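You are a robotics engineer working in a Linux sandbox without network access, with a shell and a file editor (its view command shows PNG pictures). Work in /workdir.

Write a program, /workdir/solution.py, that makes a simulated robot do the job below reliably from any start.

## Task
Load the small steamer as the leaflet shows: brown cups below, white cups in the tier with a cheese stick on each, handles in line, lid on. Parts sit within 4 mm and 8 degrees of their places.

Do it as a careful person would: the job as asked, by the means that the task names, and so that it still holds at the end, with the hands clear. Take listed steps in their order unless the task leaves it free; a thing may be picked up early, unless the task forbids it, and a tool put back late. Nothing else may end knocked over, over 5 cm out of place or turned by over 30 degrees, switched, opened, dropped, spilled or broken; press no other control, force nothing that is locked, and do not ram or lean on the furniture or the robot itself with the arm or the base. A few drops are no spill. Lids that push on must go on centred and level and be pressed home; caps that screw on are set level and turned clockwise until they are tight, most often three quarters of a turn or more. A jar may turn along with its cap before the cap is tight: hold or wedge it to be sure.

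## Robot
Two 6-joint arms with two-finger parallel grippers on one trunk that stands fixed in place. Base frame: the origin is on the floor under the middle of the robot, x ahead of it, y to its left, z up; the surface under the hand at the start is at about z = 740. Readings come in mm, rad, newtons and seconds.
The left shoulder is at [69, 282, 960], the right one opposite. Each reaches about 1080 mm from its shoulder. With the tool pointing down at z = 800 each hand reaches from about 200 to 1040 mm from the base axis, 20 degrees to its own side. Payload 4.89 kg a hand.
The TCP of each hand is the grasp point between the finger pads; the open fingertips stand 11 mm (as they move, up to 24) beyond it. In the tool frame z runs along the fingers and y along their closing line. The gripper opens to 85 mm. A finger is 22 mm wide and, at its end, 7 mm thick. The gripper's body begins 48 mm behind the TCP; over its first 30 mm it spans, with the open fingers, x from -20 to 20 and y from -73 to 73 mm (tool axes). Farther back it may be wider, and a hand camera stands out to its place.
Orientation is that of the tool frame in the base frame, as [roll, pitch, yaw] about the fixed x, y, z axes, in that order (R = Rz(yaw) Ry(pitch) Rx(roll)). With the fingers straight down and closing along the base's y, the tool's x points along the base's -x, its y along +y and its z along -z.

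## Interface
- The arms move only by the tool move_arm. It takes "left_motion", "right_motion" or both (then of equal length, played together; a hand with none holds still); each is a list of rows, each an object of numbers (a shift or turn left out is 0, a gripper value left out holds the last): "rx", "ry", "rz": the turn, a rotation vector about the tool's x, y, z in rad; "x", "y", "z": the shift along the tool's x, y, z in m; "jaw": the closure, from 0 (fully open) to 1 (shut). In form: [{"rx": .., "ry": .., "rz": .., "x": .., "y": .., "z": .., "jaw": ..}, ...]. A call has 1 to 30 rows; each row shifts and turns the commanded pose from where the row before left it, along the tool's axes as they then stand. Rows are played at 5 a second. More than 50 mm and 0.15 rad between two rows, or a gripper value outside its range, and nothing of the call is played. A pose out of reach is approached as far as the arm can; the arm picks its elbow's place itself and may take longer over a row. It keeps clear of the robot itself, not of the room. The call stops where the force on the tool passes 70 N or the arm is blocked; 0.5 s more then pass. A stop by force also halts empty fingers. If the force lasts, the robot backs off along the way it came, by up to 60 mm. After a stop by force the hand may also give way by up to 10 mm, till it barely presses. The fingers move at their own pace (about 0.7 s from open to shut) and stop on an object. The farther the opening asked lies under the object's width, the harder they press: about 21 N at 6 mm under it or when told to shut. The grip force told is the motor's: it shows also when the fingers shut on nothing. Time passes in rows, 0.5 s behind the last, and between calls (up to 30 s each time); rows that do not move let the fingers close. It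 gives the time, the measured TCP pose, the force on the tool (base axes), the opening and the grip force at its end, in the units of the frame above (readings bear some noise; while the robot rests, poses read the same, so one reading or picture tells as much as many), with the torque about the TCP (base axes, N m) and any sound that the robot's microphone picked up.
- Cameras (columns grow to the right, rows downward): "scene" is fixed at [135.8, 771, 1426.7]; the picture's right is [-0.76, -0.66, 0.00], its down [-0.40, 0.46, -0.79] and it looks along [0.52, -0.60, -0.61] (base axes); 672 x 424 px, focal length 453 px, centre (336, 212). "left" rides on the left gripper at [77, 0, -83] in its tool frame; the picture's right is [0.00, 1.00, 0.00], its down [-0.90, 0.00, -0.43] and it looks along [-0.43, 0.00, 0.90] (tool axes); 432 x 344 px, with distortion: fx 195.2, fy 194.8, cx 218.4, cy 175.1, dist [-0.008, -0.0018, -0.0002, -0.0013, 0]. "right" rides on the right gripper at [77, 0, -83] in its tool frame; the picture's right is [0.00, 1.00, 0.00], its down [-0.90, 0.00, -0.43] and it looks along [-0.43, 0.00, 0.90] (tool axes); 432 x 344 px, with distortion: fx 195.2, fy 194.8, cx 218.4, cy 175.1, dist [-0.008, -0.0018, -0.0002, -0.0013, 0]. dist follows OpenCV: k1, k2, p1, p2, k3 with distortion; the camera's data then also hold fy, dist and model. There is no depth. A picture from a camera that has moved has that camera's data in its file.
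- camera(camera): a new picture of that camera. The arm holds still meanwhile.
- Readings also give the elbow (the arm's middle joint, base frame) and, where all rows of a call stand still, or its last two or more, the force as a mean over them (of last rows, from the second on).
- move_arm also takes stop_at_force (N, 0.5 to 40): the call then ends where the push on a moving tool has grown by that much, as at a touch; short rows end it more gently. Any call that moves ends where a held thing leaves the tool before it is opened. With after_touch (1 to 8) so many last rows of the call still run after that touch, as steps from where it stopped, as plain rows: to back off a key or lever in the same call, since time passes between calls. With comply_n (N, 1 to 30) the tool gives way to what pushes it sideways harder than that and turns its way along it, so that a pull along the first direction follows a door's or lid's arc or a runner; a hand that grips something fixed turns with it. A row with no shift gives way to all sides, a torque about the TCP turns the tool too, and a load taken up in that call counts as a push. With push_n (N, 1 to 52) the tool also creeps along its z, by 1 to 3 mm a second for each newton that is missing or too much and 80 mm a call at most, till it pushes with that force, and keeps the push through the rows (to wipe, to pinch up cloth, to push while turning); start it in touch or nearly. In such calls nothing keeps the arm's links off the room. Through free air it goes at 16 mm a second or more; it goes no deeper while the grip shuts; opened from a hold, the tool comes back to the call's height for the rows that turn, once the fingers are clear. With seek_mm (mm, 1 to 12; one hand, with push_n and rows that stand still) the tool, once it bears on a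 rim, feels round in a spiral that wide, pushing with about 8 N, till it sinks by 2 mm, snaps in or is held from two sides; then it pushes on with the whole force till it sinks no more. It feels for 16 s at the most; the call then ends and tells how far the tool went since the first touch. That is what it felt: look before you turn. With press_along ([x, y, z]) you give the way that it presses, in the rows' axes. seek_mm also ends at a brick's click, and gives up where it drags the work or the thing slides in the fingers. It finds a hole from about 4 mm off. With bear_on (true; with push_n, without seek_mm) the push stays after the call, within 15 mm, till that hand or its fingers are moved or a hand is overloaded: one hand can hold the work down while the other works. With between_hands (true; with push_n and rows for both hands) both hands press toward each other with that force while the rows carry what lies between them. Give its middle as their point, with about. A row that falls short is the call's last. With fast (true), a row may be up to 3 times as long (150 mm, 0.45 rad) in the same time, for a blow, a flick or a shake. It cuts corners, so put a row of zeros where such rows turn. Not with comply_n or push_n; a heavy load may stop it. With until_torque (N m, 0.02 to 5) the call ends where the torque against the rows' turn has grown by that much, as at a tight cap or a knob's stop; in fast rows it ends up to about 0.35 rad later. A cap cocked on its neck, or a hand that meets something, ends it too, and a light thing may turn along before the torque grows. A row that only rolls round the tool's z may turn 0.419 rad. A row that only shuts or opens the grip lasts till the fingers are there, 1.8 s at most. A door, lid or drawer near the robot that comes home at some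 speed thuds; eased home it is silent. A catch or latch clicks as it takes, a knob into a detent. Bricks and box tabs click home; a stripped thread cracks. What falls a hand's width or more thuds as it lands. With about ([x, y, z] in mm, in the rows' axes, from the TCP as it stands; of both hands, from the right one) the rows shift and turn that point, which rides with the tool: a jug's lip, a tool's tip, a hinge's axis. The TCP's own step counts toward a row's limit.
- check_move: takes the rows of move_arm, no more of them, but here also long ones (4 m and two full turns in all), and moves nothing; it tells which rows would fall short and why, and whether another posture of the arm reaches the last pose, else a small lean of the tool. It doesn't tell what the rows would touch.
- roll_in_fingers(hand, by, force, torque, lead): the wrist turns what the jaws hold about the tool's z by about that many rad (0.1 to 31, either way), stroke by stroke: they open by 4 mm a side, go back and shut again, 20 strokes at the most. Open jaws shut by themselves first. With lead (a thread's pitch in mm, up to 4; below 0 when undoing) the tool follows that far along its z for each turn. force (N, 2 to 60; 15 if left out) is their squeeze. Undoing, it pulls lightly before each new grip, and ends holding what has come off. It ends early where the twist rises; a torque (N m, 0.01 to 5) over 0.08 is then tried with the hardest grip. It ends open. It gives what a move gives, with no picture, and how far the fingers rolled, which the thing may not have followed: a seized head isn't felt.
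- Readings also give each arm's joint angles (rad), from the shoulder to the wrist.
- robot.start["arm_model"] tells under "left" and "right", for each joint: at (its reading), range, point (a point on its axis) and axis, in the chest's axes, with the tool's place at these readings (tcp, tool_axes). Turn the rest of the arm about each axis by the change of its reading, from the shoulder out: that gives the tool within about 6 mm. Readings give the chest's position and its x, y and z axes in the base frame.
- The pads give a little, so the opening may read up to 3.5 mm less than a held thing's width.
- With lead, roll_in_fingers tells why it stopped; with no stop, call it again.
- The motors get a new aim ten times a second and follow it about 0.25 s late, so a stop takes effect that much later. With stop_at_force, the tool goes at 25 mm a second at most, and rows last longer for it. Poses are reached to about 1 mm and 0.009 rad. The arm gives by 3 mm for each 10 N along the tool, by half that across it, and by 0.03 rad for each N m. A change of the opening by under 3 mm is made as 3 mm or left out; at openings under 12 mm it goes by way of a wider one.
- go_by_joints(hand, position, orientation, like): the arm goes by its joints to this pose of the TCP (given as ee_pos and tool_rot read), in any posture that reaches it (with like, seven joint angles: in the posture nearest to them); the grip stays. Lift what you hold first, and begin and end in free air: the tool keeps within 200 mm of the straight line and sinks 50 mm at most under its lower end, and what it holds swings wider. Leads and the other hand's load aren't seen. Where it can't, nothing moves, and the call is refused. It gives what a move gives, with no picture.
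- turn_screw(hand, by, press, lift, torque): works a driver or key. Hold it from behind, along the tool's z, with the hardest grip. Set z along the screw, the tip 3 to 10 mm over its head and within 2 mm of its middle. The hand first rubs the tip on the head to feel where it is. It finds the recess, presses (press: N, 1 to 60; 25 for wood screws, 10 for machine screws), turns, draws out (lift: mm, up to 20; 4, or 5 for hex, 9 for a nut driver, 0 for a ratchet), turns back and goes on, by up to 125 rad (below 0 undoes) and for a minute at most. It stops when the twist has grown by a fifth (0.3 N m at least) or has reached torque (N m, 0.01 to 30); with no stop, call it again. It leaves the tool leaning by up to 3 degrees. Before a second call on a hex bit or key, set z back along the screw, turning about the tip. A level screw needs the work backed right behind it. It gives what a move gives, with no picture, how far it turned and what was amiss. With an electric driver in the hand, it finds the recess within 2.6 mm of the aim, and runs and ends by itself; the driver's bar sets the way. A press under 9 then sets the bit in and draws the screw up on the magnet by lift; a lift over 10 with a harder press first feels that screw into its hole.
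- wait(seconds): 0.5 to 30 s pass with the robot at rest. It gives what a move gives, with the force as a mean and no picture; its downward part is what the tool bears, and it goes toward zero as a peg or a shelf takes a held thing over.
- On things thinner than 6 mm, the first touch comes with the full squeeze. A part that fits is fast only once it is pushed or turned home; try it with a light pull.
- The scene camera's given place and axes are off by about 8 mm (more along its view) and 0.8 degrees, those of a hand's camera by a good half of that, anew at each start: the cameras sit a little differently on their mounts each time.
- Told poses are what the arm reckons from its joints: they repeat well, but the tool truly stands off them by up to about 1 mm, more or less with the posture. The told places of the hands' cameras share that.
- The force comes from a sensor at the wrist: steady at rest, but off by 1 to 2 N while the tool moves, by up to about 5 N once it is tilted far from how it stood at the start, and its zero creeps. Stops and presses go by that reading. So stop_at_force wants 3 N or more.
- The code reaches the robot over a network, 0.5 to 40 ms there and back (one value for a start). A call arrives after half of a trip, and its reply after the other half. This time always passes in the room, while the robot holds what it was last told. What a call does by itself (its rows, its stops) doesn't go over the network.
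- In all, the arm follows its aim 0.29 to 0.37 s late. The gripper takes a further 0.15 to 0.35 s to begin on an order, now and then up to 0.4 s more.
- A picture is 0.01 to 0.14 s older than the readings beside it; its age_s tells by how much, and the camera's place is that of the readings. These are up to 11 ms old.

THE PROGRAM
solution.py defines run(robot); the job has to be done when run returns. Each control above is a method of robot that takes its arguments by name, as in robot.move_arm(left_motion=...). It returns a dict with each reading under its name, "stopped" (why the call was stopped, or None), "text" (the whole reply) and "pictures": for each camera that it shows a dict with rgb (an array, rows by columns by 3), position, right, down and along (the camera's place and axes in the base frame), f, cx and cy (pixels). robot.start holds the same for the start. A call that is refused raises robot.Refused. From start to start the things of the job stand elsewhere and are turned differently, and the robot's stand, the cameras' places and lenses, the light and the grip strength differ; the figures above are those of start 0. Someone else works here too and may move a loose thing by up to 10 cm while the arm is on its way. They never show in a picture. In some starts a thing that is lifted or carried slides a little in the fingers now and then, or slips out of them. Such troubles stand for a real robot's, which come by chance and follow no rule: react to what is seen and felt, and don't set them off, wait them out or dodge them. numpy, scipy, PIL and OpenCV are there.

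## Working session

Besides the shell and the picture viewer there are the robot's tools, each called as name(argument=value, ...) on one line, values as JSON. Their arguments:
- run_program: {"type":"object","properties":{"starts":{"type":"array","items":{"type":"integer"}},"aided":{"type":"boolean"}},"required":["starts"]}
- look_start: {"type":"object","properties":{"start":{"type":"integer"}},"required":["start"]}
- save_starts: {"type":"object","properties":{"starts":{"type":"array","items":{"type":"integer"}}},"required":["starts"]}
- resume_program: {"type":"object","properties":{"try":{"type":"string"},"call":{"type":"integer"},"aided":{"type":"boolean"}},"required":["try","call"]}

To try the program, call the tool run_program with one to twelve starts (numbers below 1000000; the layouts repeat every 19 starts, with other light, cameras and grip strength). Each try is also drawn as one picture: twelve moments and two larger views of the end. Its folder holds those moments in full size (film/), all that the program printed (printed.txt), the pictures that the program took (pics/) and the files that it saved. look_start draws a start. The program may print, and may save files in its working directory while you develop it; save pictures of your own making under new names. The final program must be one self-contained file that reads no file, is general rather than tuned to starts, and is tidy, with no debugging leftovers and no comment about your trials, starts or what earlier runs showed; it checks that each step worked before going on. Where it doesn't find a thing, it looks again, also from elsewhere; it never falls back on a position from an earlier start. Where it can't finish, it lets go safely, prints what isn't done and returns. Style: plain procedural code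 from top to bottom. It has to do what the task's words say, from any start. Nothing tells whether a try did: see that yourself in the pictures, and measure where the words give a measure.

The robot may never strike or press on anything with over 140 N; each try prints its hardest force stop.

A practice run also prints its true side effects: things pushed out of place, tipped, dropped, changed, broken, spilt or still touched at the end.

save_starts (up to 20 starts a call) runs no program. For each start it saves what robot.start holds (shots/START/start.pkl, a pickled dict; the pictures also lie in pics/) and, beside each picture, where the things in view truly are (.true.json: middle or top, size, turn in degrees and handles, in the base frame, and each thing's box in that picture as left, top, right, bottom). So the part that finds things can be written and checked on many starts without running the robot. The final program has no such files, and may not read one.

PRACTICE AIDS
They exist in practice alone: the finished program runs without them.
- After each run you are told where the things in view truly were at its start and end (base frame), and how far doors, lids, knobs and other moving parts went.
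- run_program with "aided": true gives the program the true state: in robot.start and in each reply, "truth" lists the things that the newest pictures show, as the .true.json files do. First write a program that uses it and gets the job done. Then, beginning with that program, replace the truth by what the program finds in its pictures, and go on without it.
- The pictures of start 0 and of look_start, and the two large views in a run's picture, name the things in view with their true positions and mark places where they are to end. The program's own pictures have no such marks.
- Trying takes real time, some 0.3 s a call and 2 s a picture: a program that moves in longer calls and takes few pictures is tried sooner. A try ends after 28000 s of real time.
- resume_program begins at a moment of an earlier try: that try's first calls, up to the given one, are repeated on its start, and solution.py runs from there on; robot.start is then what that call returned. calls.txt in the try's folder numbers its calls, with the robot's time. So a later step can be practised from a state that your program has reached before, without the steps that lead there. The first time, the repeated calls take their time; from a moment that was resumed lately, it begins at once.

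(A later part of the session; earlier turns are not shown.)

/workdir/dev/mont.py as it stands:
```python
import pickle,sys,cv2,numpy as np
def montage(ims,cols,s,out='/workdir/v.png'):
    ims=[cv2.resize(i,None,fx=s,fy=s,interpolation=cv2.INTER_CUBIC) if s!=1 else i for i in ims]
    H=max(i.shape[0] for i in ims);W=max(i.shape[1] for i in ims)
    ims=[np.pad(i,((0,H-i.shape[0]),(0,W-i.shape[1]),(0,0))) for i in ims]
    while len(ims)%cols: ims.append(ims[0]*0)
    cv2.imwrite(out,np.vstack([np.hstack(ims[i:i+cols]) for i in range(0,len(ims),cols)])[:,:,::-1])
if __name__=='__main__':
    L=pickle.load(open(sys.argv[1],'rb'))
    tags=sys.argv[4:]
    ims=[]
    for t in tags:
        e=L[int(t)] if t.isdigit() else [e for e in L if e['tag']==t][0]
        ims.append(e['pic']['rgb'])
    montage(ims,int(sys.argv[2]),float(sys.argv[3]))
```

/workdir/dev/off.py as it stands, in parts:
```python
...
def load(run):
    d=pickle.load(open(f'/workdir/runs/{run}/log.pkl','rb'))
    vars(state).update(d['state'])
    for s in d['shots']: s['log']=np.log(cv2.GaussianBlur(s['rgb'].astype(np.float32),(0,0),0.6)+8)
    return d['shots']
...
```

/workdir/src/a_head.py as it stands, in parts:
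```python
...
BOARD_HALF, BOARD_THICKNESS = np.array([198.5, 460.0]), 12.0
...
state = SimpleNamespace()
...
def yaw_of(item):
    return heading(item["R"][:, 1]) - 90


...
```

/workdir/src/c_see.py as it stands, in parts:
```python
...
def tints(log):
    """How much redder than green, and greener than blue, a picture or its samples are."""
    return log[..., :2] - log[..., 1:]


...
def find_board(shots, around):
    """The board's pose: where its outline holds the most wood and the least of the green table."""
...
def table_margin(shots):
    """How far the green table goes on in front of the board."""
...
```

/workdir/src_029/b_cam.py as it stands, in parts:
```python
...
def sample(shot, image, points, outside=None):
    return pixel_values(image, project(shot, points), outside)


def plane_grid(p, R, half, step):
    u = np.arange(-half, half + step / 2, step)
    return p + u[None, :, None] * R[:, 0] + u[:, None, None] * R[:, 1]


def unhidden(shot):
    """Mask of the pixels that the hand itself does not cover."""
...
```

```bash
cd /workdir && cat src/f_job.py; cat dev/wrap.py; cat dev/off.py
```

```text
# ---------------------------------------------------------------- picking and placing

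def squeeze(load):
    """The opening to ask for when gripping; a stick is only just squeezed, the less the stronger the fingers are."""
    gentle = max(42 / state.strength, 1.25)
    return load["width"] - {"stick": gentle, "tier": 4.0, "lid": 13.0}.get(load["kind"], 7.5)


def grip(hand, load):
    """Close the fingers on a thing. Only they can tell that a stick lies on its narrow side: it is thinner then."""
    set_opening(hand, squeeze(load))
    if load["width"] == STICK_WIDTH and opening_of(hand) < STICK_WIDTH - 0.8:
        load["width"] = STICK_THICKNESS
        set_opening(hand, squeeze(load))


def holding(hand, load):
    return grip_of(hand) > 0.8 and max(squeeze(load), 1.5) < opening_of(hand) < load["width"] + 3.5


def check_grip(hand, load):
    if not holding(hand, load):
        raise Trouble(f"the {load['kind']} has slipped out")


def close_to(hand, p, R):
    now_p, now_R = tool_pose(hand)
    return length(p - now_p) < 7 and length(R - now_R).max() < 0.3


def look_at_item(hand, item):
    """Bring the thing under the hand, and its neighbours, up to date."""
    shot = snap(hand)
    big = item if item["kind"] in BIG else next((vessel for vessel in known("pot", "tier") if within(item, vessel)), None)
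    if big:
        confirm(shot, big)
    observe(shot, big if big is not item else None)
    if not among(item, state.things):
        raise Trouble(f"the {item['kind']} is not where it was")


def pick(hand, item, load):
    kind = item["kind"]
    park(other_hand(hand))
    state.attempts.append((hand, item["p"], load["R"]))
    for looks in range(5):
        _, frame, opening = pick_pose(hand, load, item)
        if frame is None or looks == 4:
            raise Trouble(f"the {kind} cannot be gripped as planned")
        p, R = tool_for(load, frame["p"], frame["R"])
        hover, entry = way_in(kind, p, sidestep(item))
        if looks and close_to(hand, hover, R):
            break
        travel(hand, hover, R, opening)
        look_at_item(hand, item)
    move_through(hand, [(hover, R), (entry, R)])
    if abs(opening_of(hand) - opening) > 2.5:
        set_opening(hand, opening)
    if lower(hand, p, R, p[2] + 1) < p[2] + 2.5:
        grip(hand, load)
        if holding(hand, load):
            forget(item)
            state.strength = max(state.strength, grip_of(hand))
            state.held = SimpleNamespace(hand=hand, load=load, item=item)
            load["roll"] = arm_posture(hand, p, R)[1]
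            move_through(hand, [(entry, R), (hover, R)], 20)
            if not holding(hand, load):
                move_through(hand, [(hover, R)])
            return check_grip(hand, load)
        set_opening(hand, opening)
    move_through(hand, [(entry, R), (hover, R)])
    look_at_item(hand, item)
    raise Trouble(f"the {kind} was not gripped")


def held_pose(hand, load):
    p, R = tool_pose(hand)
    return thing(load["kind"], p + R @ load["p"], R @ load["R"])


def find_in_fingers(shot, item):
    """The pose of a held thing: the expected one, unless the picture clearly tells of another."""
    if item["kind"] == "stick":
        return item
    if item["kind"] == "tier":
        return plate_in(shot, item, item, True) or plate_in(shot, item, nearest_plate(shot, item), True) or item
    nudged, least = fit_edges(shot, item, STEADY, held=True)
    slid = item
    for share in (1, 0.5):
        slid, strength = fit_edges(shot, slid, share * np.array(SLIDE[item["kind"]]), held=True)
    state.load_dbg = [least, strength]
    if strength > max(least + 0.15, 0.25):
        return slid
    return nudged if least > 0.15 and length(middle_of(nudged) - middle_of(item)) > 2 else item


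def look_at_load(hand, load):
    """Bring the pose of the held thing in the fingers up to date; returns the picture."""
    check_grip(hand, load)
    shot = snap(hand)
    fitted = find_in_fingers(shot, held_pose(hand, load))
    load.update(p=(fitted["p"] - shot["p"]) @ shot["R"], R=shot["R"].T @ fitted["R"])
    return shot


def put(hand, load, aim, vessel=None, leeway=6.0):
    """Set the held thing down where aim() tells, if it touches no higher than leeway over that.

    The vessel is the one that it goes into, if that can be watched.
    """
    kind = load["kind"]
    for looks in range(5):
        frame = put_pose(hand, load, aim())[1]
        if frame is None or looks == 4:
            raise Trouble(f"the {kind} cannot be set down as it is held")
        p, R = tool_for(load, frame["p"], frame["R"])
        hover = p + HOVER[kind] * Z
        if looks and close_to(hand, hover, R):
            break
        travel(hand, hover, R, load=load)
        shot = look_at_load(hand, load)
        if vessel:
            confirm(shot, vessel, [held_pose(hand, load)] if kind in CUPS else [])
    above = {"stick": 5, "tier": 14, "lid": 14}.get(kind, 7)
    move_through(hand, [(hover, R)])
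    height = lower(hand, p + above * Z, R, p[2] + above + 1)
    if height < p[2] + above + 2:
        height = lower(hand, p - 4 * Z, R, p[2] + 1.5, 0.6 if kind == "stick" else 1.0)
    if not holding(hand, load) or height > p[2] + leeway:
        move_through(hand, [(hover, R)], 20)
        raise Trouble(f"the {kind} did not go down into its place")
    item = state.held.item
    item.update(frame, range=300.0, on_side=load["width"] == STICK_THICKNESS)
    set_opening(hand, load["width"] + 2 * PLAY[kind][1])
    state.things.append(item)
    state.held = None
    move_through(hand, [(tool_pose(hand)[0] + 15 * Z, R)], 5)
    move_through(hand, [(hover, R)])
    return item


def free_places(item):
    """Upright poses on the board with room around them, the handiest first; a stick on its side is to roll over."""
    kind, rings = item["kind"], obstacles([item])[1:]
    rings[:, 3] += rings[:, 2]
    rings[:, 2] = 0
    foot = {"tier": RIM_RADIUS, "lid": RIM_RADIUS - 30}.get(kind, 45)
    xs, ys = (np.arange(foot - half, half - foot, 12.0) for half in BOARD_HALF)
    spots = np.array([on_board(x, y) for x in xs for y in ys])
    axes = turn(Z, [90, yaw_of(item)] if kind == "stick" else [yaw_of(item)]) @ turn(Y, 60 * item.get("on_side", 0))
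    own = np.array(outline(resting(kind, np.zeros(3), 0, axes[0])))
    room = (beside(spots[:, None, :2] + own[:, :2], rings) - own[:, 2:3] - own[:, 3:4]).min(1)
    towering = 0.5 * np.maximum(rings[:, 4] - state.board["p"][2] - CUP_HEIGHT, 0) * (kind in SMALL)
    cost = 0.03 * gap(spots, item["p"] if kind in BIG else on_board(-100, 0)) - np.minimum((room - towering).min(1), 50)
    best = [n for n in np.argsort(cost) if room[n].min() > 5][:120:6]
    return [resting(kind, spots[n], state.board["p"][2], R) for n in best for R in axes]


def set_aside(hand, load):
    """Put the held thing down on a free part of the board."""
    place = next((place for place in free_places(state.held.item) if put_pose(hand, load, place)[1]), None)
    if place is None:
        raise Trouble(f"there is no room to put the {load['kind']} down")
    look_at_item(hand, put(hand, load, lambda: place, leeway=18.0))


def regrasp(items):
    """Stand one of the things upright on a free part of the board, where it can be taken anew."""
    for item in items:
        for place in free_places(item)[:8]:
            way = plan([item], place)
            if way:
                hand, _, load = way
                pick(hand, item, load)
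                return set_aside(hand, load)
    raise Trouble(f"no {items[0]['kind']} can be gripped")


# ---------------------------------------------------------------- the job

def goals(kind):
    """The poses in which the things of a kind are to end."""
    base = known("pot" if kind in ("brown cup", "tier") else "tier")[0]
    if kind in BIG:
        rise = TIER_OVER_POT if kind == "tier" else RIM_OVER_PLATE["tier"] - LID_SKIRT
        return [thing(kind, base["p"] + rise * Z, base["R"])]
    seats = [thing(kind, base["p"] + base["R"] @ circle(SEAT_RADIUS, angle), base["R"] @ turn(Z, angle)) for angle in SIX]
    for seat in seats if kind == "stick" else ():
        cups = [cup["p"] for cup in known("white cup") if length(cup["p"] - seat["p"]) < 5]
        seat["p"] = np.mean([seat["p"], *cups], 0) + BATTER_HEIGHT * Z
    return seats


def settled(item, goal):
    turned = abs(wrap(yaw_of(item) - yaw_of(goal), 180)) if item["kind"] in ("stick", "tier") else 0
    return gap(item["p"], goal["p"]) < 2.8 and abs(item["p"][2] - goal["p"][2]) < 3 and max(turned, tilt_of(item)) < 5


def vacant(kind):
    return [number for number, goal in enumerate(goals(kind)) if not any(settled(item, goal) for item in known(kind))]


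def move_next(kind):
    """Bring one thing of a kind to a place that is still vacant."""
    places = goals(kind)
    spare = [item for item in known(kind) if not any(settled(item, goal) for goal in places)]
    if not spare:
        raise Trouble(f"a {kind} is missing")
    strays = [item for item in spare if not is_loose(item)]
    tumbled = [item for item in spare if item.get("on_side") or kind == "stick" and board_distance(middle_of(item)) > 3]
    if tumbled or strays and kind in BIG:
        return regrasp(tumbled or strays)
    if strays:
        spare, numbers = strays[:1], [min(vacant(kind), key=lambda n: gap(places[n]["p"], strays[0]["p"]))]
    else:
        numbers = sorted(vacant(kind), key=lambda n: -length(places[n]["p"][:2]))
    if kind in BIG:
        inspect(steamer())
    for number in numbers:
        way = plan(spare, goals(kind)[number])
        if way:
            break
    else:
        return regrasp(spare)
    hand, item, load = way
    pick(hand, item, load)
    if load["width"] == STICK_THICKNESS:
        return set_aside(hand, load)
    put(hand, load, lambda: goals(kind)[number], None if kind in BIG else steamer())
    if kind in BIG:
        inspect(item)
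    else:
        look_at_item(hand, item)


def recover():
    """Put down what is held, look at everything anew, and find what is missing."""
    near = []
    if state.held and holding(state.held.hand, state.held.load):
        set_aside(state.held.hand, state.held.load)
    elif state.held:
        item, place = state.held.item, held_pose(state.held.hand, state.held.load)["p"]
        state.held = None
        near = [np.append(place[:2], state.board["p"][2])]
        if item["kind"] in BIG and gap(place, steamer()["p"]) < 40:
            state.things.append(goals(item["kind"])[0])
    for item in known(*BIG):
        if uncovered(item) and (item is steamer() or item["kind"] not in state.done):
            inspect(item)
    search(near)


def complete(kind):
    """Bring all things of a kind to their places, and see that they are there."""
    troubled = False
    for _ in range(24 if kind in SMALL else 10):
        try:
            if troubled:
                recover()
            else:
                move_next(kind)
            if kind in SMALL and not vacant(kind):
                inspect(steamer())
            troubled = False
        except (Trouble, state.robot.Refused) as trouble:
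            print(f"Trouble: {trouble}.")
            troubled = True
        if not troubled and not vacant(kind):
            return state.done.append(kind)
    raise Trouble(f"placing the {kind} keeps failing")


def find_pot():
    """Find the pot and calibrate both cameras on it; returns the pictures that were taken from high up."""
    shots, level = [], state.board["p"][2]
    for attempt, x in enumerate((800, 680, 920)):
        shots += filter(None, [look_from_either(np.array([x, y, level]), 400) for y in (170, -170)])
        pot = find_vessel("pot", shots[-2:], level + PLATE_HEIGHT["pot"], range(-24, 25, 8))
        if pot:
            state.things = [pot]
            state.board = find_board(shots, np.append(pot["p"][:2], level))
            try:
                for hand in HANDS[::-1]:
                    pot.update(calibrate(hand, pot, attempt))
                return shots
            except Trouble as trouble:
                print(f"Trouble: {trouble}.")
    raise Trouble("the pot is not to be seen well enough")


def take_stock():
    """Find the board and everything on it."""
    shots = find_pot()
    state.board["p"][2] = known("pot")[0]["p"][2] - PLATE_HEIGHT["pot"]
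    state.table = state.board["p"][2] - BOARD_THICKNESS
    survey = list(filter(None, [look_from_either(on_board(-100, y), 350) for y in (345, 115, -115, -345)]))
    shots += survey
    state.board = find_board(shots, state.board["p"])
    state.margin = table_margin(shots)
    state.wood = {hand: wood_tint([shot for shot in shots if shot["hand"] == hand]) for hand in HANDS}
    notice_big(shots)
    for shot in survey:
        observe(shot)
    search()


def withdraw():
    """Put down what is still held, if need be right where it is, and take the hands away."""
    if state.held:
        hand, load = state.held.hand, state.held.load
        try:
            set_aside(hand, load)
        except (Trouble, state.robot.Refused):
            p, R = tool_pose(hand)
            if state.held and holding(hand, load):
                move_through(hand, [(np.append(p[:2], state.table + 30), R)], stop_at_force=3)
                set_opening(hand, load["width"] + 12)
                move_through(hand, [(p, R)], 10)
            state.held = None
    for hand in HANDS:
        try:
            park(hand, 200)
        except (Trouble, state.robot.Refused) as trouble:
            print(f"The {hand} hand stays where it is: {trouble}.")


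def run(robot):
    state.robot, state.reading = robot, robot.start
    state.shoulder = {hand: np.add(robot.start["arm_model"][hand]["point"][0], robot.start["chest position"])
                      for hand in HANDS}
    state.mount = {hand: told_mount(hand) for hand in HANDS}
    state.table = TABLE_Z
    state.board = thing("board", [750, 0, TABLE_Z + BOARD_THICKNESS], np.eye(3))
    state.things, state.done, state.attempts = [], [], []
    state.held, state.strength, state.searches = None, 21.0, 0
    steps = ["brown cup", "tier", "white cup", "stick", "lid"]
    try:
        take_stock()
        for kind in steps:
            complete(kind)
    except (Trouble, robot.Refused) as trouble:
        print(f"Stopped: {trouble}. Not done: {', '.join(steps[len(state.done):])}.")
    withdraw()


# ======== development harness ========
import pickle as _pickle, time as _time, traceback as _tb, sys as _sys
np.set_printoptions(precision=1, suppress=True, linewidth=200)
_LOG = []
_F = open('trace.txt', 'w')
def _p(*a):
    print(f"[{state.robot.n:3d} s{len(_LOG) - 1} {state.reading['time_s']:.0f}]", *a, file=_F, flush=True)
_snap = snap
def snap(hand):
    s = _snap(hand)
    f = _sys._getframe(1); tag = f.f_code.co_name + '<' + f.f_back.f_code.co_name
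    s['id'] = len(_LOG)
    e = {k: v for k, v in s.items() if k != 'log'}
    state.truth = state.robot.last.get('truth')
    e.update(rgb=state.robot.last['pictures'][hand]['rgb'], truth=state.truth, tag=tag, t=state.reading['time_s'],
             call=state.robot.n, things=_pickle.loads(_pickle.dumps(state.things)), mount=dict(state.mount),
             held=_pickle.loads(_pickle.dumps(state.held and (state.held.hand, state.held.load, state.held.item))), done=list(state.done))
    _LOG.append(e)
    return s
def _true(item):
    key = item['kind'].split()[0]
    T = [t for t in (getattr(state, 'truth', None) or []) if key in t['name'].split()]
    if not T: return ''
    off = {'pot': -7.1, 'tier': 29.4, 'lid': 54.5}.get(item['kind'])
    m = middle_of(item) if off is None else item['p'] + item['R'][:, 2] * off
    t = min(T, key=lambda t: length(np.array(t['centre']) - m))
    y = f" yaw{wrap(yaw_of(item) - t['yaw'], 180):+.0f}" if key in ('stick', 'tier', 'pot') else ''
    return f"err{m - t['centre']}{y} tilt {tilt_of(item):.0f}/{t['tilt']}"
def _d(item):
    return f"{item['kind']} {item['p']} {np.round(item.get('dbg', 0), 2).tolist()} {_true(item)}"
class _Spy:
    def __init__(s, r): s.r = r; s.start = r.start; s.Refused = r.Refused; s.n = 0
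    def __getattr__(s, k):
        f = getattr(s.r, k)
        def g(**kw):
            s.n += 1
            s.last = f(**kw)
            h = 'left' if 'left_motion' in kw else 'right'
            if s.last.get('stopped') and kw.get('stop_at_force') != 3: _p('  STOP', s.last['stopped'][11:55], s.last[h + '_ee_pos'], s.last[h + '_ft_force'], s.last[h + '_opening'])
            for line in s.last.get('text', '').splitlines():
                if ('sound' in line.lower() or 'short' in line.lower()): _p('  TEXT', line[:200])
            return s.last
        return g
_pick, _put, _lal, _lai, _measure, _observe, _cc, _recover, _so, _ts = pick, put, look_at_load, look_at_item, measure, observe, inspect, recover, set_opening, take_stock
def pick(hand, item, load):
    _p('PICK', hand, item['kind'], item['p'], 'handicap', round(load['handicap'], 2), 'tilt', round(tilt_of({'R': -load['R']})), 'w', load['width'])
    _pick(hand, item, load)
def set_opening(hand, opening):
    _so(hand, opening)
    _p(f"  jaw {opening:.1f} -> {opening_of(hand)} {state.reading[hand + '_grip_force']} N z {tool_pose(hand)[0][2]:.1f} F", state.reading[hand + '_ft_force'])
def look_at_load(hand, load):
    before = dict(load)
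    s = _lal(hand, load)
    _p('  load', load['p'] - before['p'], Rotation.from_matrix(load['R'] @ before['R'].T).as_rotvec(degrees=True), _d(dict(held_pose(hand, load), dbg=state.plate_dbg if load['kind'] == 'tier' else getattr(state, 'load_dbg', 0))))
    load['dbg'] = 1
    return s
def _goal(item):
    try:
        g = min(goals(item['kind']), key=lambda g: length(g['p'] - item['p']))
        return f"GOAL d{item['p'] - g['p']} yaw{wrap(yaw_of(item) - yaw_of(g), 180) * (item['kind'] in ('stick', 'tier')):+.1f}" if length(g['p'] - item['p']) < 30 else ''
    except IndexError: return ''
def look_at_item(hand, item):
    before = item['p']
    _lai(hand, item)
    _p('  item', item['p'] - before, _d(item), _goal(item))
def inspect(item):
    _cc(item)
    _p('  insp', _d(item), _goal(item) if item['kind'] != 'pot' else '')
def measure(shot, vessel, *a):
    before = vessel['p']
    ok = _measure(shot, vessel, *a)
    _p('  meas', ok, vessel['p'] - before, _true(vessel), state.plate_dbg)
    return ok
_pi = plate_in
def plate_in(shot, vessel, guess, leeway, *a):
    global fit_plate
    keep = fit_plate; got = []
    fit_plate = lambda *b: got.append(keep(*b)) or got[0]
    try: return _pi(shot, vessel, guess, leeway, *a)
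    finally: fit_plate = keep; state.plate_dbg = [int(x) for x in got[0][0].get('dbg', [])]
def observe(shot, *a):
    before = list(state.things)
    _observe(shot, *a)
    if getattr(state, 'stocked', 0):
        for it in state.things:
            if not any(it is b for b in before): _p('  + NEW', _d(it))
    for it in before:
        if not among(it, state.things): _p('  - GONE', _d(it))
def recover():
    _p('RECOVER')
    _recover()
def take_stock():
    _ts()
    state.stocked = 1
    _p('STOCK', [len(known(k)) for k in BIG + SMALL], state.margin)
_lower = lower
def lower(hand, p, R, enough, step=45.0):
    n = state.robot.n
    h = _lower(hand, p, R, enough, step)
    if state.robot.n - n > 1 or h > enough: _p('  LOWER', state.robot.n - n, 'calls; over enough', round(h - enough, 1), 'step', step)
    return h
_init = Trouble.__init__
def _tinit(self, *a):
    _init(self, *a); _p('TROUBLE', *a)
Trouble.__init__ = _tinit
_run = run
def run(robot):
    try:
        _run(_Spy(robot))
    finally:
        print('cpu', round(_time.process_time(), 1))
        _pickle.dump(dict(shots=_LOG, state={k: v for k, v in vars(state).items() if k not in ('robot', 'reading')}), open('log.pkl', 'wb'))

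_complete = complete
def complete(kind):
    _complete(kind)
    _p('DONE', kind)
    for it in known(kind): _p('     ', _d(it), _goal(it))
import pickle,sys,glob,os,numpy as np,cv2
sys.path.insert(0,'/workdir/dev')
from mont import montage
np.set_printoptions(precision=2,suppress=True,linewidth=200)
for _f in sorted(glob.glob('/workdir/'+os.environ.get('SRC','src')+'/*.py')): exec(compile(open(_f).read(),_f,'exec'),globals())
def load(run):
    d=pickle.load(open(f'/workdir/runs/{run}/log.pkl','rb'))
    vars(state).update(d['state'])
    for s in d['shots']: s['log']=np.log(cv2.GaussianBlur(s['rgb'].astype(np.float32),(0,0),0.6)+8)
    return d['shots']
def draw(im,s,it,col,sc=1):
    P=edges(it['kind'],(camera_pose(s)[0]-it['p'])@it['R'])[0]
    for run in project(s,placed(P,it['p'],it['R'])):
        cv2.polylines(im,[np.round(((run+.5)*sc-.5)*16).astype(np.int32)],False,col,1,cv2.LINE_AA,4)
```

```bash
cd /workdir && export OMP_NUM_THREADS=1 OPENBLAS_NUM_THREADS=1 && cat > t60.py <<'E'
exec(open('dev/off.py').read())
import pickle
out={}
for d in sorted(glob.glob('runs/0[23][0-9]_start*')):
    r=os.path.basename(d)
    if r[:3] not in('022','029','030','031') or not os.path.exists(d+'/log.pkl'): continue
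    L=pickle.load(open(d+'/log.pkl','rb')); S=L['shots']; st=L['state']
    idx=[i for i,s in enumerate(S) if s['tag']=='look_at<look_from_either'][:6]
    pot=S[idx[-1]]['things'][0]
    out[r]=dict(shots=[S[i] for i in idx],board=st['board'],pot=pot,pot0=S[2]['things'][0],mount=st['mount'],mount0=S[0]['mount'],margin=st['margin'],wood=st['wood'],table=st['table'])
    b=st['board']
    print(r,idx,b['p'],round(yaw_of(b),1),'pot-board',(pot['p']-b['p'])@b['R'],st['margin'],st['wood']['left'],st['wood']['right'])
pickle.dump(out,open('boards.pkl','wb'))
E
python3 t60.py
```

```text
022_start19 [0, 1, 14, 15, 16, 17] [710.34  77.79 752.  ] 0.0 pot-board [65.72  0.29 69.6 ] 36.0 [0.16 0.28] [0.15 0.28]
022_start20 [0, 1, 14, 15, 16, 17] [809.86  79.61 752.  ] 0.0 pot-board [66.07 -1.79 69.6 ] 34.5 [0.09 0.19] [0.13 0.23]
022_start21 [0, 1, 14, 15, 16, 17] [806.91 -60.69 752.  ] -0.5 pot-board [65.93 -1.31 69.6 ] 31.5 [0.15 0.22] [0.09 0.19]
022_start22 [0, 1, 14, 15, 16, 17] [709.51 -20.12 752.  ] 0.0 pot-board [155.54 -52.44  69.6 ] 37.5 [0.16 0.32] [0.18 0.35]
022_start23 [0, 1, 14, 15, 16, 17] [804.8   79.58 751.99] -1.0 pot-board [65.85  0.36 69.6 ] 30.0 [0.15 0.27] [0.14 0.27]
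022_start24 [0, 1, 14, 15, 16, 17] [710.17 -21.91 752.11] 0.0 pot-board [37.32 10.49 69.6 ] 36.0 [0.15 0.27] [0.2  0.28]
022_start25 [0, 1, 14, 15, 16, 17] [809.71 -19.32 752.  ] 0.0 pot-board [66.49 -1.79 69.6 ] 36.0 [0.15 0.28] [0.14 0.25]
022_start26 [0, 1, 14, 15, 16, 17] [759.03  81.07 751.99] 0.0 pot-board [66.48 -2.98 69.6 ] 36.0 [0.16 0.32] [0.12 0.27]
022_start27 [0, 1, 14, 15, 16, 17] [710.36  78.35 752.  ] 0.0 pot-board [65.83 -0.54 69.6 ] 36.0 [0.18 0.25] [0.12 0.23]
022_start28 [0, 1, 14, 15, 16, 17] [859.16  79.04 752.  ] 0.0 pot-board [66.92 -0.96 69.6 ] 34.5 [0.17 0.27] [0.15 0.25]
029_start29 [0, 1, 14, 15, 16, 17] [861.28  77.86 752.01] 0.0 pot-board [65.17  0.36 69.6 ] 36.0 [0.12 0.23] [0.13 0.26]
029_start30 [0, 1, 14, 15, 16, 17] [758.72 -22.51 752.  ] 0.0 pot-board [67.1   0.72 69.6 ] 34.5 [0.16 0.27] [0.18 0.28]
029_start31 [0, 1, 14, 15, 16, 17] [755.58 -62.56 752.  ] 0.5 pot-board [66.42 -1.94 69.6 ] 31.5 [0.2  0.31] [0.14 0.28]
029_start32 [0, 1, 14, 15, 16, 17] [803.12  82.01 752.  ] 0.0 pot-board [66.36 -1.52 69.6 ] 28.5 [0.14 0.19] [0.13 0.19]
029_start33 [0, 1, 14, 15, 16, 17] [758.81  56.88 752.01] 1.5 pot-board [64.48 -2.7  69.6 ] 34.5 [0.19 0.3 ] [0.13 0.26]
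029_start34 [0, 1, 14, 15, 16, 17] [810.83 128.33 751.99] 0.0 pot-board [65.13 -0.3  69.6 ] 36.0 [0.15 0.26] [0.16 0.27]
029_start35 [0, 1, 14, 15, 16, 17] [810.59  29.25 752.  ] 0.0 pot-board [64.82 -1.85 69.6 ] 36.0 [0.14 0.27] [0.1  0.24]
029_start36 [0, 1, 14, 15, 16, 17] [810.02 -70.71 751.99] 0.0 pot-board [65.9  -0.83 69.6 ] 34.5 [0.17 0.29] [0.15 0.27]
029_start37 [0, 1, 14, 15, 16, 17] [810.53  77.12 751.99] 0.0 pot-board [65.06 -0.82 69.6 ] 34.5 [0.1  0.23] [0.13 0.24]
029_start38 [0, 1, 14, 15, 16, 17] [710.26  78.47 751.99] 0.0 pot-board [65.52 -0.87 69.6 ] 36.0 [0.2  0.32] [0.18 0.3 ]
030_start39 [0, 1, 14, 15, 16, 17] [809.42  79.58 752.  ] 0.0 pot-board [66.39 -1.28 69.6 ] 34.5 [0.17 0.28] [0.15 0.28]
030_start40 [0, 1, 14, 15, 16, 17] [807.47 -61.49 752.  ] -0.5 pot-board [65.17 -0.83 69.6 ] 31.5 [0.15 0.31] [0.12 0.28]
030_start41 [0, 1, 14, 15, 16, 17] [710.95 -22.01 752.  ] 0.0 pot-board [153.9  -49.87  69.6 ] 37.5 [0.12 0.28] [0.12 0.24]
030_start42 [0, 1, 14, 15, 16, 17] [805.    79.61 752.  ] -1.0 pot-board [65.77  0.08 69.6 ] 30.0 [0.14 0.22] [0.15 0.22]
030_start43 [0, 1, 14, 15, 16, 17] [710.9  -22.07 752.01] 0.0 pot-board [36.51 10.26 69.6 ] 36.0 [0.11 0.27] [0.14 0.28]
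030_start44 [0, 1, 14, 15, 16, 17] [809.79 -21.22 752.  ] 0.0 pot-board [66.21 -1.78 69.6 ] 34.5 [0.15 0.3 ] [0.16 0.31]
030_start45 [0, 1, 14, 15, 16, 17] [760.42  79.68 752.  ] 0.0 pot-board [65.41 -1.82 69.6 ] 36.0 [0.17 0.28] [0.12 0.24]
030_start46 [0, 1, 14, 15, 16, 17] [710.9  81.1 752. ] 0.0 pot-board [65.09 -3.56 69.6 ] 36.0 [0.12 0.2 ] [0.11 0.2 ]
030_start47 [0, 1, 14, 15, 16, 17] [860.04  79.18 752.  ] 0.0 pot-board [65.09 -1.33 69.6 ] 34.5 [0.17 0.29] [0.14 0.27]
030_start48 [0, 1, 14, 15, 16, 17] [861.24  79.73 752.  ] 0.0 pot-board [64.31 -1.69 69.6 ] 36.0 [0.19 0.3 ] [0.17 0.28]
030_start49 [0, 1, 14, 15, 16, 17] [759.88 -19.02 752.  ] 0.0 pot-board [65.84 -2.29 69.6 ] 34.5 [0.14 0.22] [0.11 0.15]
030_start50 [0, 1, 14, 15, 16, 17] [756.37 -63.12 752.  ] 0.5 pot-board [65.48 -1.53 69.6 ] 31.5 [0.16 0.28] [0.13 0.25]
031_start44 [0, 1, 14, 15, 16, 17] [811.79 -21.22 752.  ] 0.0 pot-board [64.16 -1.83 69.6 ] 36.0 [0.15 0.3 ] [0.16 0.31]
031_start51 [0, 1, 14, 15, 16, 17] [804.68  80.82 751.99] 0.0 pot-board [64.27 -0.6  69.6 ] 28.5 [0.15 0.2 ] [0.16 0.21]
031_start52 [0, 1, 14, 15, 16, 17] [756.78  56.62 752.  ] 1.5 pot-board [66.26 -2.09 69.6 ] 33.0 [0.25 0.29] [0.14 0.27]
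031_start53 [0, 1, 14, 15, 16, 17] [810.4  127.74 752.  ] 0.0 pot-board [65.93  0.3  69.6 ] 34.5 [0.15 0.28] [0.15 0.27]
031_start54 [0, 1, 14, 15, 16, 17] [810.46  29.59 752.  ] 0.0 pot-board [65.39 -1.49 69.6 ] 36.0 [0.18 0.26] [0.17 0.26]
031_start55 [0, 1, 14, 15, 16, 17] [810.22 -70.08 752.  ] 0.0 pot-board [65.48 -1.53 69.6 ] 36.0 [0.14 0.25] [0.12 0.25]
031_start56 [0, 1, 14, 15, 16, 17] [809.71  79.73 752.  ] 0.0 pot-board [66.62 -1.74 69.6 ] 33.0 [0.21 0.28] [0.16 0.26]
031_start57 [0, 1, 14, 15, 16, 17] [710.46  77.97 751.99] 0.0 pot-board [65.35  0.12 69.6 ] 36.0 [0.23 0.31] [0.18 0.27]
031_start58 [0, 1, 14, 15, 16, 17] [668.27  71.97 752.01] 6.5 pot-board [206.38 -18.81  69.6 ] 31.5 [0.13 0.23] [0.12 0.24]
031_start59 [0, 1, 14, 15, 16, 17] [807.05 -62.33 752.  ] -0.5 pot-board [65.3  -0.49 69.6 ] 33.0 [0.11 0.25] [0.1  0.24]
031_start60 [0, 1, 14, 15, 16, 17] [711.4 -21.  752. ] 0.0 pot-board [153.94 -50.52  69.6 ] 37.5 [0.12 0.21] [0.17 0.24]
031_start61 [0, 1, 14, 15, 16, 17] [805.79  80.27 752.  ] -1.0 pot-board [64.46 -1.05 69.6 ] 30.0 [0.13 0.26] [0.15 0.26]
```

```bash
cd /workdir && export OMP_NUM_THREADS=1 OPENBLAS_NUM_THREADS=1 && cat > t61.py <<'E'
exec(open('dev/off.py').read())
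B=pickle.load(open('boards.pkl','rb'))
def use(r):
    b=B[r]; state.mount=b['mount']; state.board=b['board']; state.things=[b['pot']]; state.table=b['table']
    for s in b['shots']: s['log']=np.log(cv2.GaussianBlur(s['rgb'].astype(np.float32),(0,0),0.6)+8)
    return b['shots']
if __name__=='__main__':
  ims=[]
  for r in sys.argv[1:]:
    S=use(r)
    grid=plane_grid(np.array([800,0,752.]),np.eye(3),680,4.)
    seen=[sample(s,unhidden(s),grid,0) for s in S]
    rgb=sum(sample(s,s['rgb'].astype(np.float32),grid)*m[...,None] for s,m in zip(S,seen))/(sum(seen)[...,None]+1e-3)
    t=sum(tints(sample(s,s['log'],grid))*m[...,None] for s,m in zip(S,seen))/(sum(seen)[...,None]+1e-3)
    row=np.hstack([rgb,np.dstack([128+t[...,0]*400]*3),np.dstack([128+t[...,1]*300]*3)]).clip(0,255).astype(np.uint8)
    ims.append(row)
  cv2.imwrite('v.png',np.vstack(ims)[...,::-1])
E
rm -f v.png; python3 t61.py 031_start58 031_start51 031_start52 030_start46
```

```text
(no output)
```

View /workdir/v.png

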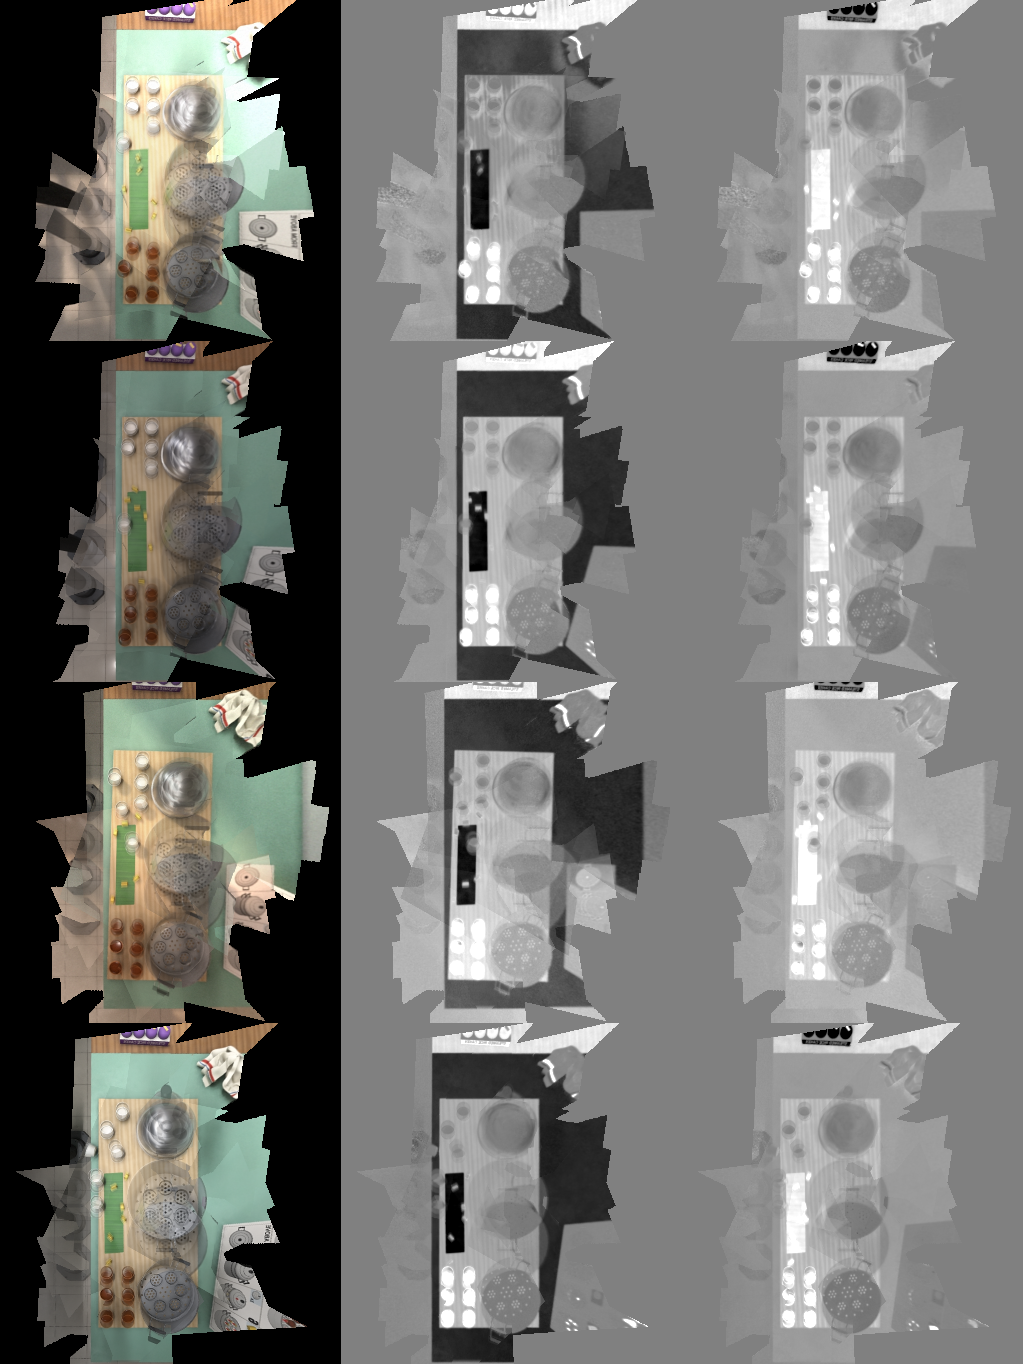

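```bash
cd /workdir && export OMP_NUM_THREADS=1 OPENBLAS_NUM_THREADS=1 && cp -r src src_031 && python3 - <<'E'
import sys; sys.path.insert(0,'dev'); from ed import F
with F('c_see') as rep:
    rep('''    """The board's pose: where its outline holds the most wood and the least of the green table."""''','''    """The board's pose: where its outline has the most wood just within and the most green table just beyond."""''')
    rep('''    size = tuple(int(cells) // 2 * 2 + 1 for cells in 2 * BOARD_HALF / step)
''','''    sizes = [tuple(int(cells) * 2 + 1 for cells in (BOARD_HALF + band) / step) for band in (-16, 0, 16)]
''')
    rep('''        _, score, _, (col, row) = cv2.minMaxLoc(cv2.boxFilter(turned, -1, size, borderType=cv2.BORDER_CONSTANT))
''','''        inner, whole, outer = (cv2.boxFilter(turned, -1, size, normalize=False) for size in sizes)
        _, score, _, (col, row) = cv2.minMaxLoc(2 * whole - inner - outer)
''')
E
cat > t62.py <<'E'
exec(open('t61.py').read().split("if __name__")[0])
import time
for r in B:
    S=use(r); old=state.board
    t=time.time()
    b=find_board(S,np.append(B[r]['pot']['p'][:2],752.))
    t=time.time()-t
    state.board=b; m=table_margin(S)
    state.mount=B[r]['mount0']
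    b0=find_board(S[:2],np.append(B[r]['pot0']['p'][:2],752.))
    print(r,b['p'][:2].round(0),round(yaw_of(b),1),'d',(b['p']-old['p'])[:2].round(1),round(yaw_of(b)-yaw_of(old),1),'first',(b0['p']-b['p'])[:2].round(0),round(yaw_of(b0)-yaw_of(b),1),m,round(t,1))
E
python3 t62.py
```

```text
022_start19 [710.  78.] 0.0 d [-0.3  0.3] 0.0 first [-2.  6.] 0.0 36.0 0.7
022_start20 [812.  80.] 0.0 d [2.1 0.2] 0.0 first [-4. -2.] 0.5 36.0 0.6
022_start21 [807. -60.] -0.5 d [-0.1  0.7] 0.0 first [-2. -9.] -0.5 31.5 0.6
022_start22 [709. -21.] 0.0 d [-0.5 -0.4] 0.0 first [-2.  0.] 0.0 37.5 0.6
022_start23 [805.  80.] -1.0 d [-0.1  0.4] 0.0 first [8. 1.] 0.0 30.0 0.7
022_start24 [709. -21.] 0.0 d [-0.7  0.5] 0.0 first [ 3. -0.] 0.0 34.5 0.8
022_start25 [810. -19.] 0.0 d [0.5 0.2] 0.0 first [1. 1.] 1.0 36.0 0.6
022_start26 [760.  80.] 0.0 d [ 0.5 -1. ] 0.0 first [ 4. -5.] 0.0 36.0 0.6
022_start27 [710.  80.] 0.0 d [-0.2  1.5] 0.0 first [-2.  3.] 0.0 34.5 0.6
022_start28 [860.  80.] 0.0 d [0.9 1. ] 0.0 first [-5. -1.] -0.5 36.0 0.7
029_start29 [860.  78.] 0.0 d [-0.8  0.4] 0.0 first [-1. -4.] 0.0 36.0 0.6
029_start30 [760. -22.] 0.0 d [1.1 0.7] 0.0 first [ -1. -15.] 0.0 36.0 0.6
029_start31 [756. -63.] 0.5 d [0.4 0.1] 0.0 first [ 6. -4.] 0.0 31.5 0.6
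029_start32 [803.  82.] 0.0 d [0.4 0.5] 0.0 first [-2. -4.] 0.5 28.5 0.5
029_start33 [759.  58.] 1.5 d [0.4 1.3] 0.0 first [1. 5.] 0.0 34.5 0.6
029_start34 [810. 128.] 0.0 d [-0.9 -0.3] 0.0 first [7. 3.] 0.5 36.0 0.6
029_start35 [811.  29.] 0.0 d [0.8 0.1] 0.0 first [3. 4.] 0.0 36.0 0.5
029_start36 [810. -72.] 0.0 d [-0.1 -0.8] 0.0 first [2. 7.] 0.5 34.5 0.6
029_start37 [812.  78.] 0.0 d [1.1 1.2] 0.0 first [ 3. -1.] 0.0 36.0 0.6
029_start38 [710.  80.] 0.0 d [-0.5  1.1] 0.0 first [-6. -5.] 0.0 36.0 0.6
030_start39 [810.  80.] 0.0 d [0.4 0.7] 0.0 first [-0. -6.] -1.0 36.0 0.5
030_start40 [809. -62.] -0.5 d [ 1.2 -0.8] 0.0 first [-1. -6.] 0.5 33.0 0.6
030_start41 [711. -22.] 0.0 d [-0.1  0.1] 0.0 first [ 2. 15.] 0.0 36.0 0.5
030_start42 [805.  80.] -1.0 d [-0.2  0.1] 0.0 first [6. 2.] -0.5 30.0 0.5
030_start43 [711. -22.] 0.0 d [0.5 0.3] 0.0 first [-3. 10.] 0.5 36.0 0.5
030_start44 [810. -21.] 0.0 d [0.2 0.2] 0.0 first [ 4. -7.] -1.0 34.5 0.6
030_start45 [762.  80.] 0.0 d [1.4 0.2] 0.0 first [-5. -0.] 0.0 37.5 0.5
030_start46 [710.  80.] 0.0 d [-0.9 -1.6] 0.0 first [-1.  4.] 0.0 36.0 0.6
030_start47 [859.  80.] 0.0 d [-0.9  0.7] 0.0 first [ 1. -9.] 0.0 34.5 0.6
030_start48 [860.  80.] 0.0 d [-1.7  0.3] 0.0 first [-6.  6.] 0.0 34.5 0.6
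030_start49 [760. -19.] 0.0 d [-0.2 -0.3] 0.0 first [-2.  6.] 0.0 34.5 0.6
030_start50 [756. -63.] 0.5 d [-0.5  0.5] 0.0 first [ 1. -6.] 0.0 31.5 0.6
031_start44 [810. -21.] 0.0 d [-1.8  0.2] 0.0 first [ 4. -7.] -1.0 34.5 0.6
031_start51 [805.  80.] 0.0 d [ 0.3 -0.6] 0.0 first [-0.  1.] 0.0 30.0 0.6
031_start52 [757.  57.] 1.5 d [ 0.3 -0.1] 0.0 first [-4. -6.] 0.5 33.0 0.6
031_start53 [810. 128.] 0.0 d [-0.1  0.3] 0.0 first [-8.  2.] 0.0 34.5 0.5
031_start54 [810.  28.] 0.0 d [-0.6 -1.5] 0.0 first [-1. -4.] 0.5 36.0 0.5
031_start55 [810. -70.] 0.0 d [-0.5  0.5] 0.0 first [ 3. -9.] 0.5 34.5 0.5
031_start56 [810.  80.] 0.0 d [0.6 0.3] 0.0 first [5. 2.] -0.5 34.5 0.5
031_start57 [712.  78.] 0.0 d [1.3 0.1] 0.0 first [-3. -0.] 0.0 37.5 0.6
031_start58 [809.  77.] 0.0 d [141.2   4.7] -6.5 first [2. 7.] 1.0 34.5 0.6
031_start59 [806. -61.] -0.5 d [-0.7  1.5] 0.0 first [ 3. -4.] 0.5 31.5 0.6
031_start60 [711. -22.] 0.0 d [-0.1 -0.5] 0.0 first [0. 5.] 0.0 37.5 0.6
031_start61 [806.  81.] -1.0 d [0.5 0.9] 0.0 first [-1. -2.] 0.0 31.5 0.6
```

```bash
cd /workdir && sed -n 60,100p runs/031_start60/calls.txt | cut -c1-220; ls runs/031_start60
```

```text
60 159.2 s camera
61 163.4 s move_arm
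62 164.2 s move_arm
63 164.3 s camera
64 167.6 s move_arm
65 171.5 s move_arm
66 173.4 s move_arm
67 175.1 s move_arm
68 176.2 s move_arm
69 179.4 s move_arm
70 179.5 s camera
71 180.6 s move_arm
72 184.2 s move_arm
73 187.0 s move_arm
74 188.3 s move_arm
75 189.8 s move_arm
76 190.8 s move_arm
77 190.9 s camera
78 195.3 s move_arm
79 196.2 s move_arm
80 196.2 s camera
81 198.4 s move_arm
82 202.3 s move_arm
83 204.2 s move_arm
84 206.1 s move_arm
85 207.2 s move_arm
86 210.7 s move_arm
87 210.7 s camera
88 211.8 s move_arm
89 215.4 s move_arm
90 218.3 s move_arm
91 219.6 s move_arm
92 221.1 s move_arm
93 222.2 s move_arm
94 222.2 s camera
95 226.7 s move_arm
96 227.6 s move_arm
97 227.6 s camera
98 229.8 s move_arm
99 233.6 s move_arm
100 235.6 s move_arm
calls.txt
film
film.png
log.pkl
pics
printed.txt
solution.py
trace.txt
```

```bash
cd /workdir && grep -n "TROUBLE\|RECOVER\|NEW\|GONE\|DONE\|TEXT" runs/031_start59/trace.txt | cut -c1-170 | head -50
```

```text
6:[ 51 s18 142] TROUBLE the brown cup has slipped out
7:[ 51 s18 142] RECOVER
14:[ 63 s22 178]   + NEW brown cup [731.7 206.3 752. ] [0.88, 0.78] err[-0.3  0.3  0. ] tilt 0/0
65:[170 s41 398] DONE brown cup
82:[192 s45 447] DONE tier
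88:[200 s46 463] TROUBLE the right hand did not get to [922. -92. 993.]: stopped in row 2 (right hand): the held thing left the tool; the commanded pose is now the measur
89:[200 s46 463] RECOVER
94:[240 s63 601]   + NEW white cup [ 798.  -200.2  770.3] [0.82, 1.0] err[ 74.6 120.6   5.6] tilt 81/0
115:[283 s70 691] TROUBLE the white cup has slipped out
116:[283 s70 691] RECOVER
118:[286 s71 694]   + NEW white cup [ 665.4 -480.5  770.3] [0.58, 0.95] err[ -44.6 -167.5    5.6] tilt 81/0
119:[286 s71 694]   - GONE white cup [ 798.  -200.2  770.3] [0.82, 1.0] err[ 74.6 120.6   5.6] tilt 81/0
123:[321 s86 810]   + NEW white cup [769.2  49.7 770.3] [0.65, 0.82] err[-156.2   66.9 -113.4] tilt 81/0
150:[375 s95 916] TROUBLE no white cup can be gripped
151:[375 s95 916] RECOVER
156:[380 s97 947] TROUBLE no white cup can be gripped
157:[380 s97 947] RECOVER
162:[385 s99 982] TROUBLE no white cup can be gripped
163:[385 s99 982] RECOVER
168:[390 s101 1014] TROUBLE no white cup can be gripped
169:[390 s101 1014] RECOVER
174:[396 s103 1053] TROUBLE no white cup can be gripped
175:[396 s103 1053] RECOVER
180:[402 s105 1091] TROUBLE no white cup can be gripped
181:[402 s105 1091] RECOVER
186:[408 s107 1132] TROUBLE no white cup can be gripped
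187:[408 s107 1132] RECOVER
192:[414 s109 1172] TROUBLE no white cup can be gripped
193:[414 s109 1172] TROUBLE placing the white cup keeps failing
```

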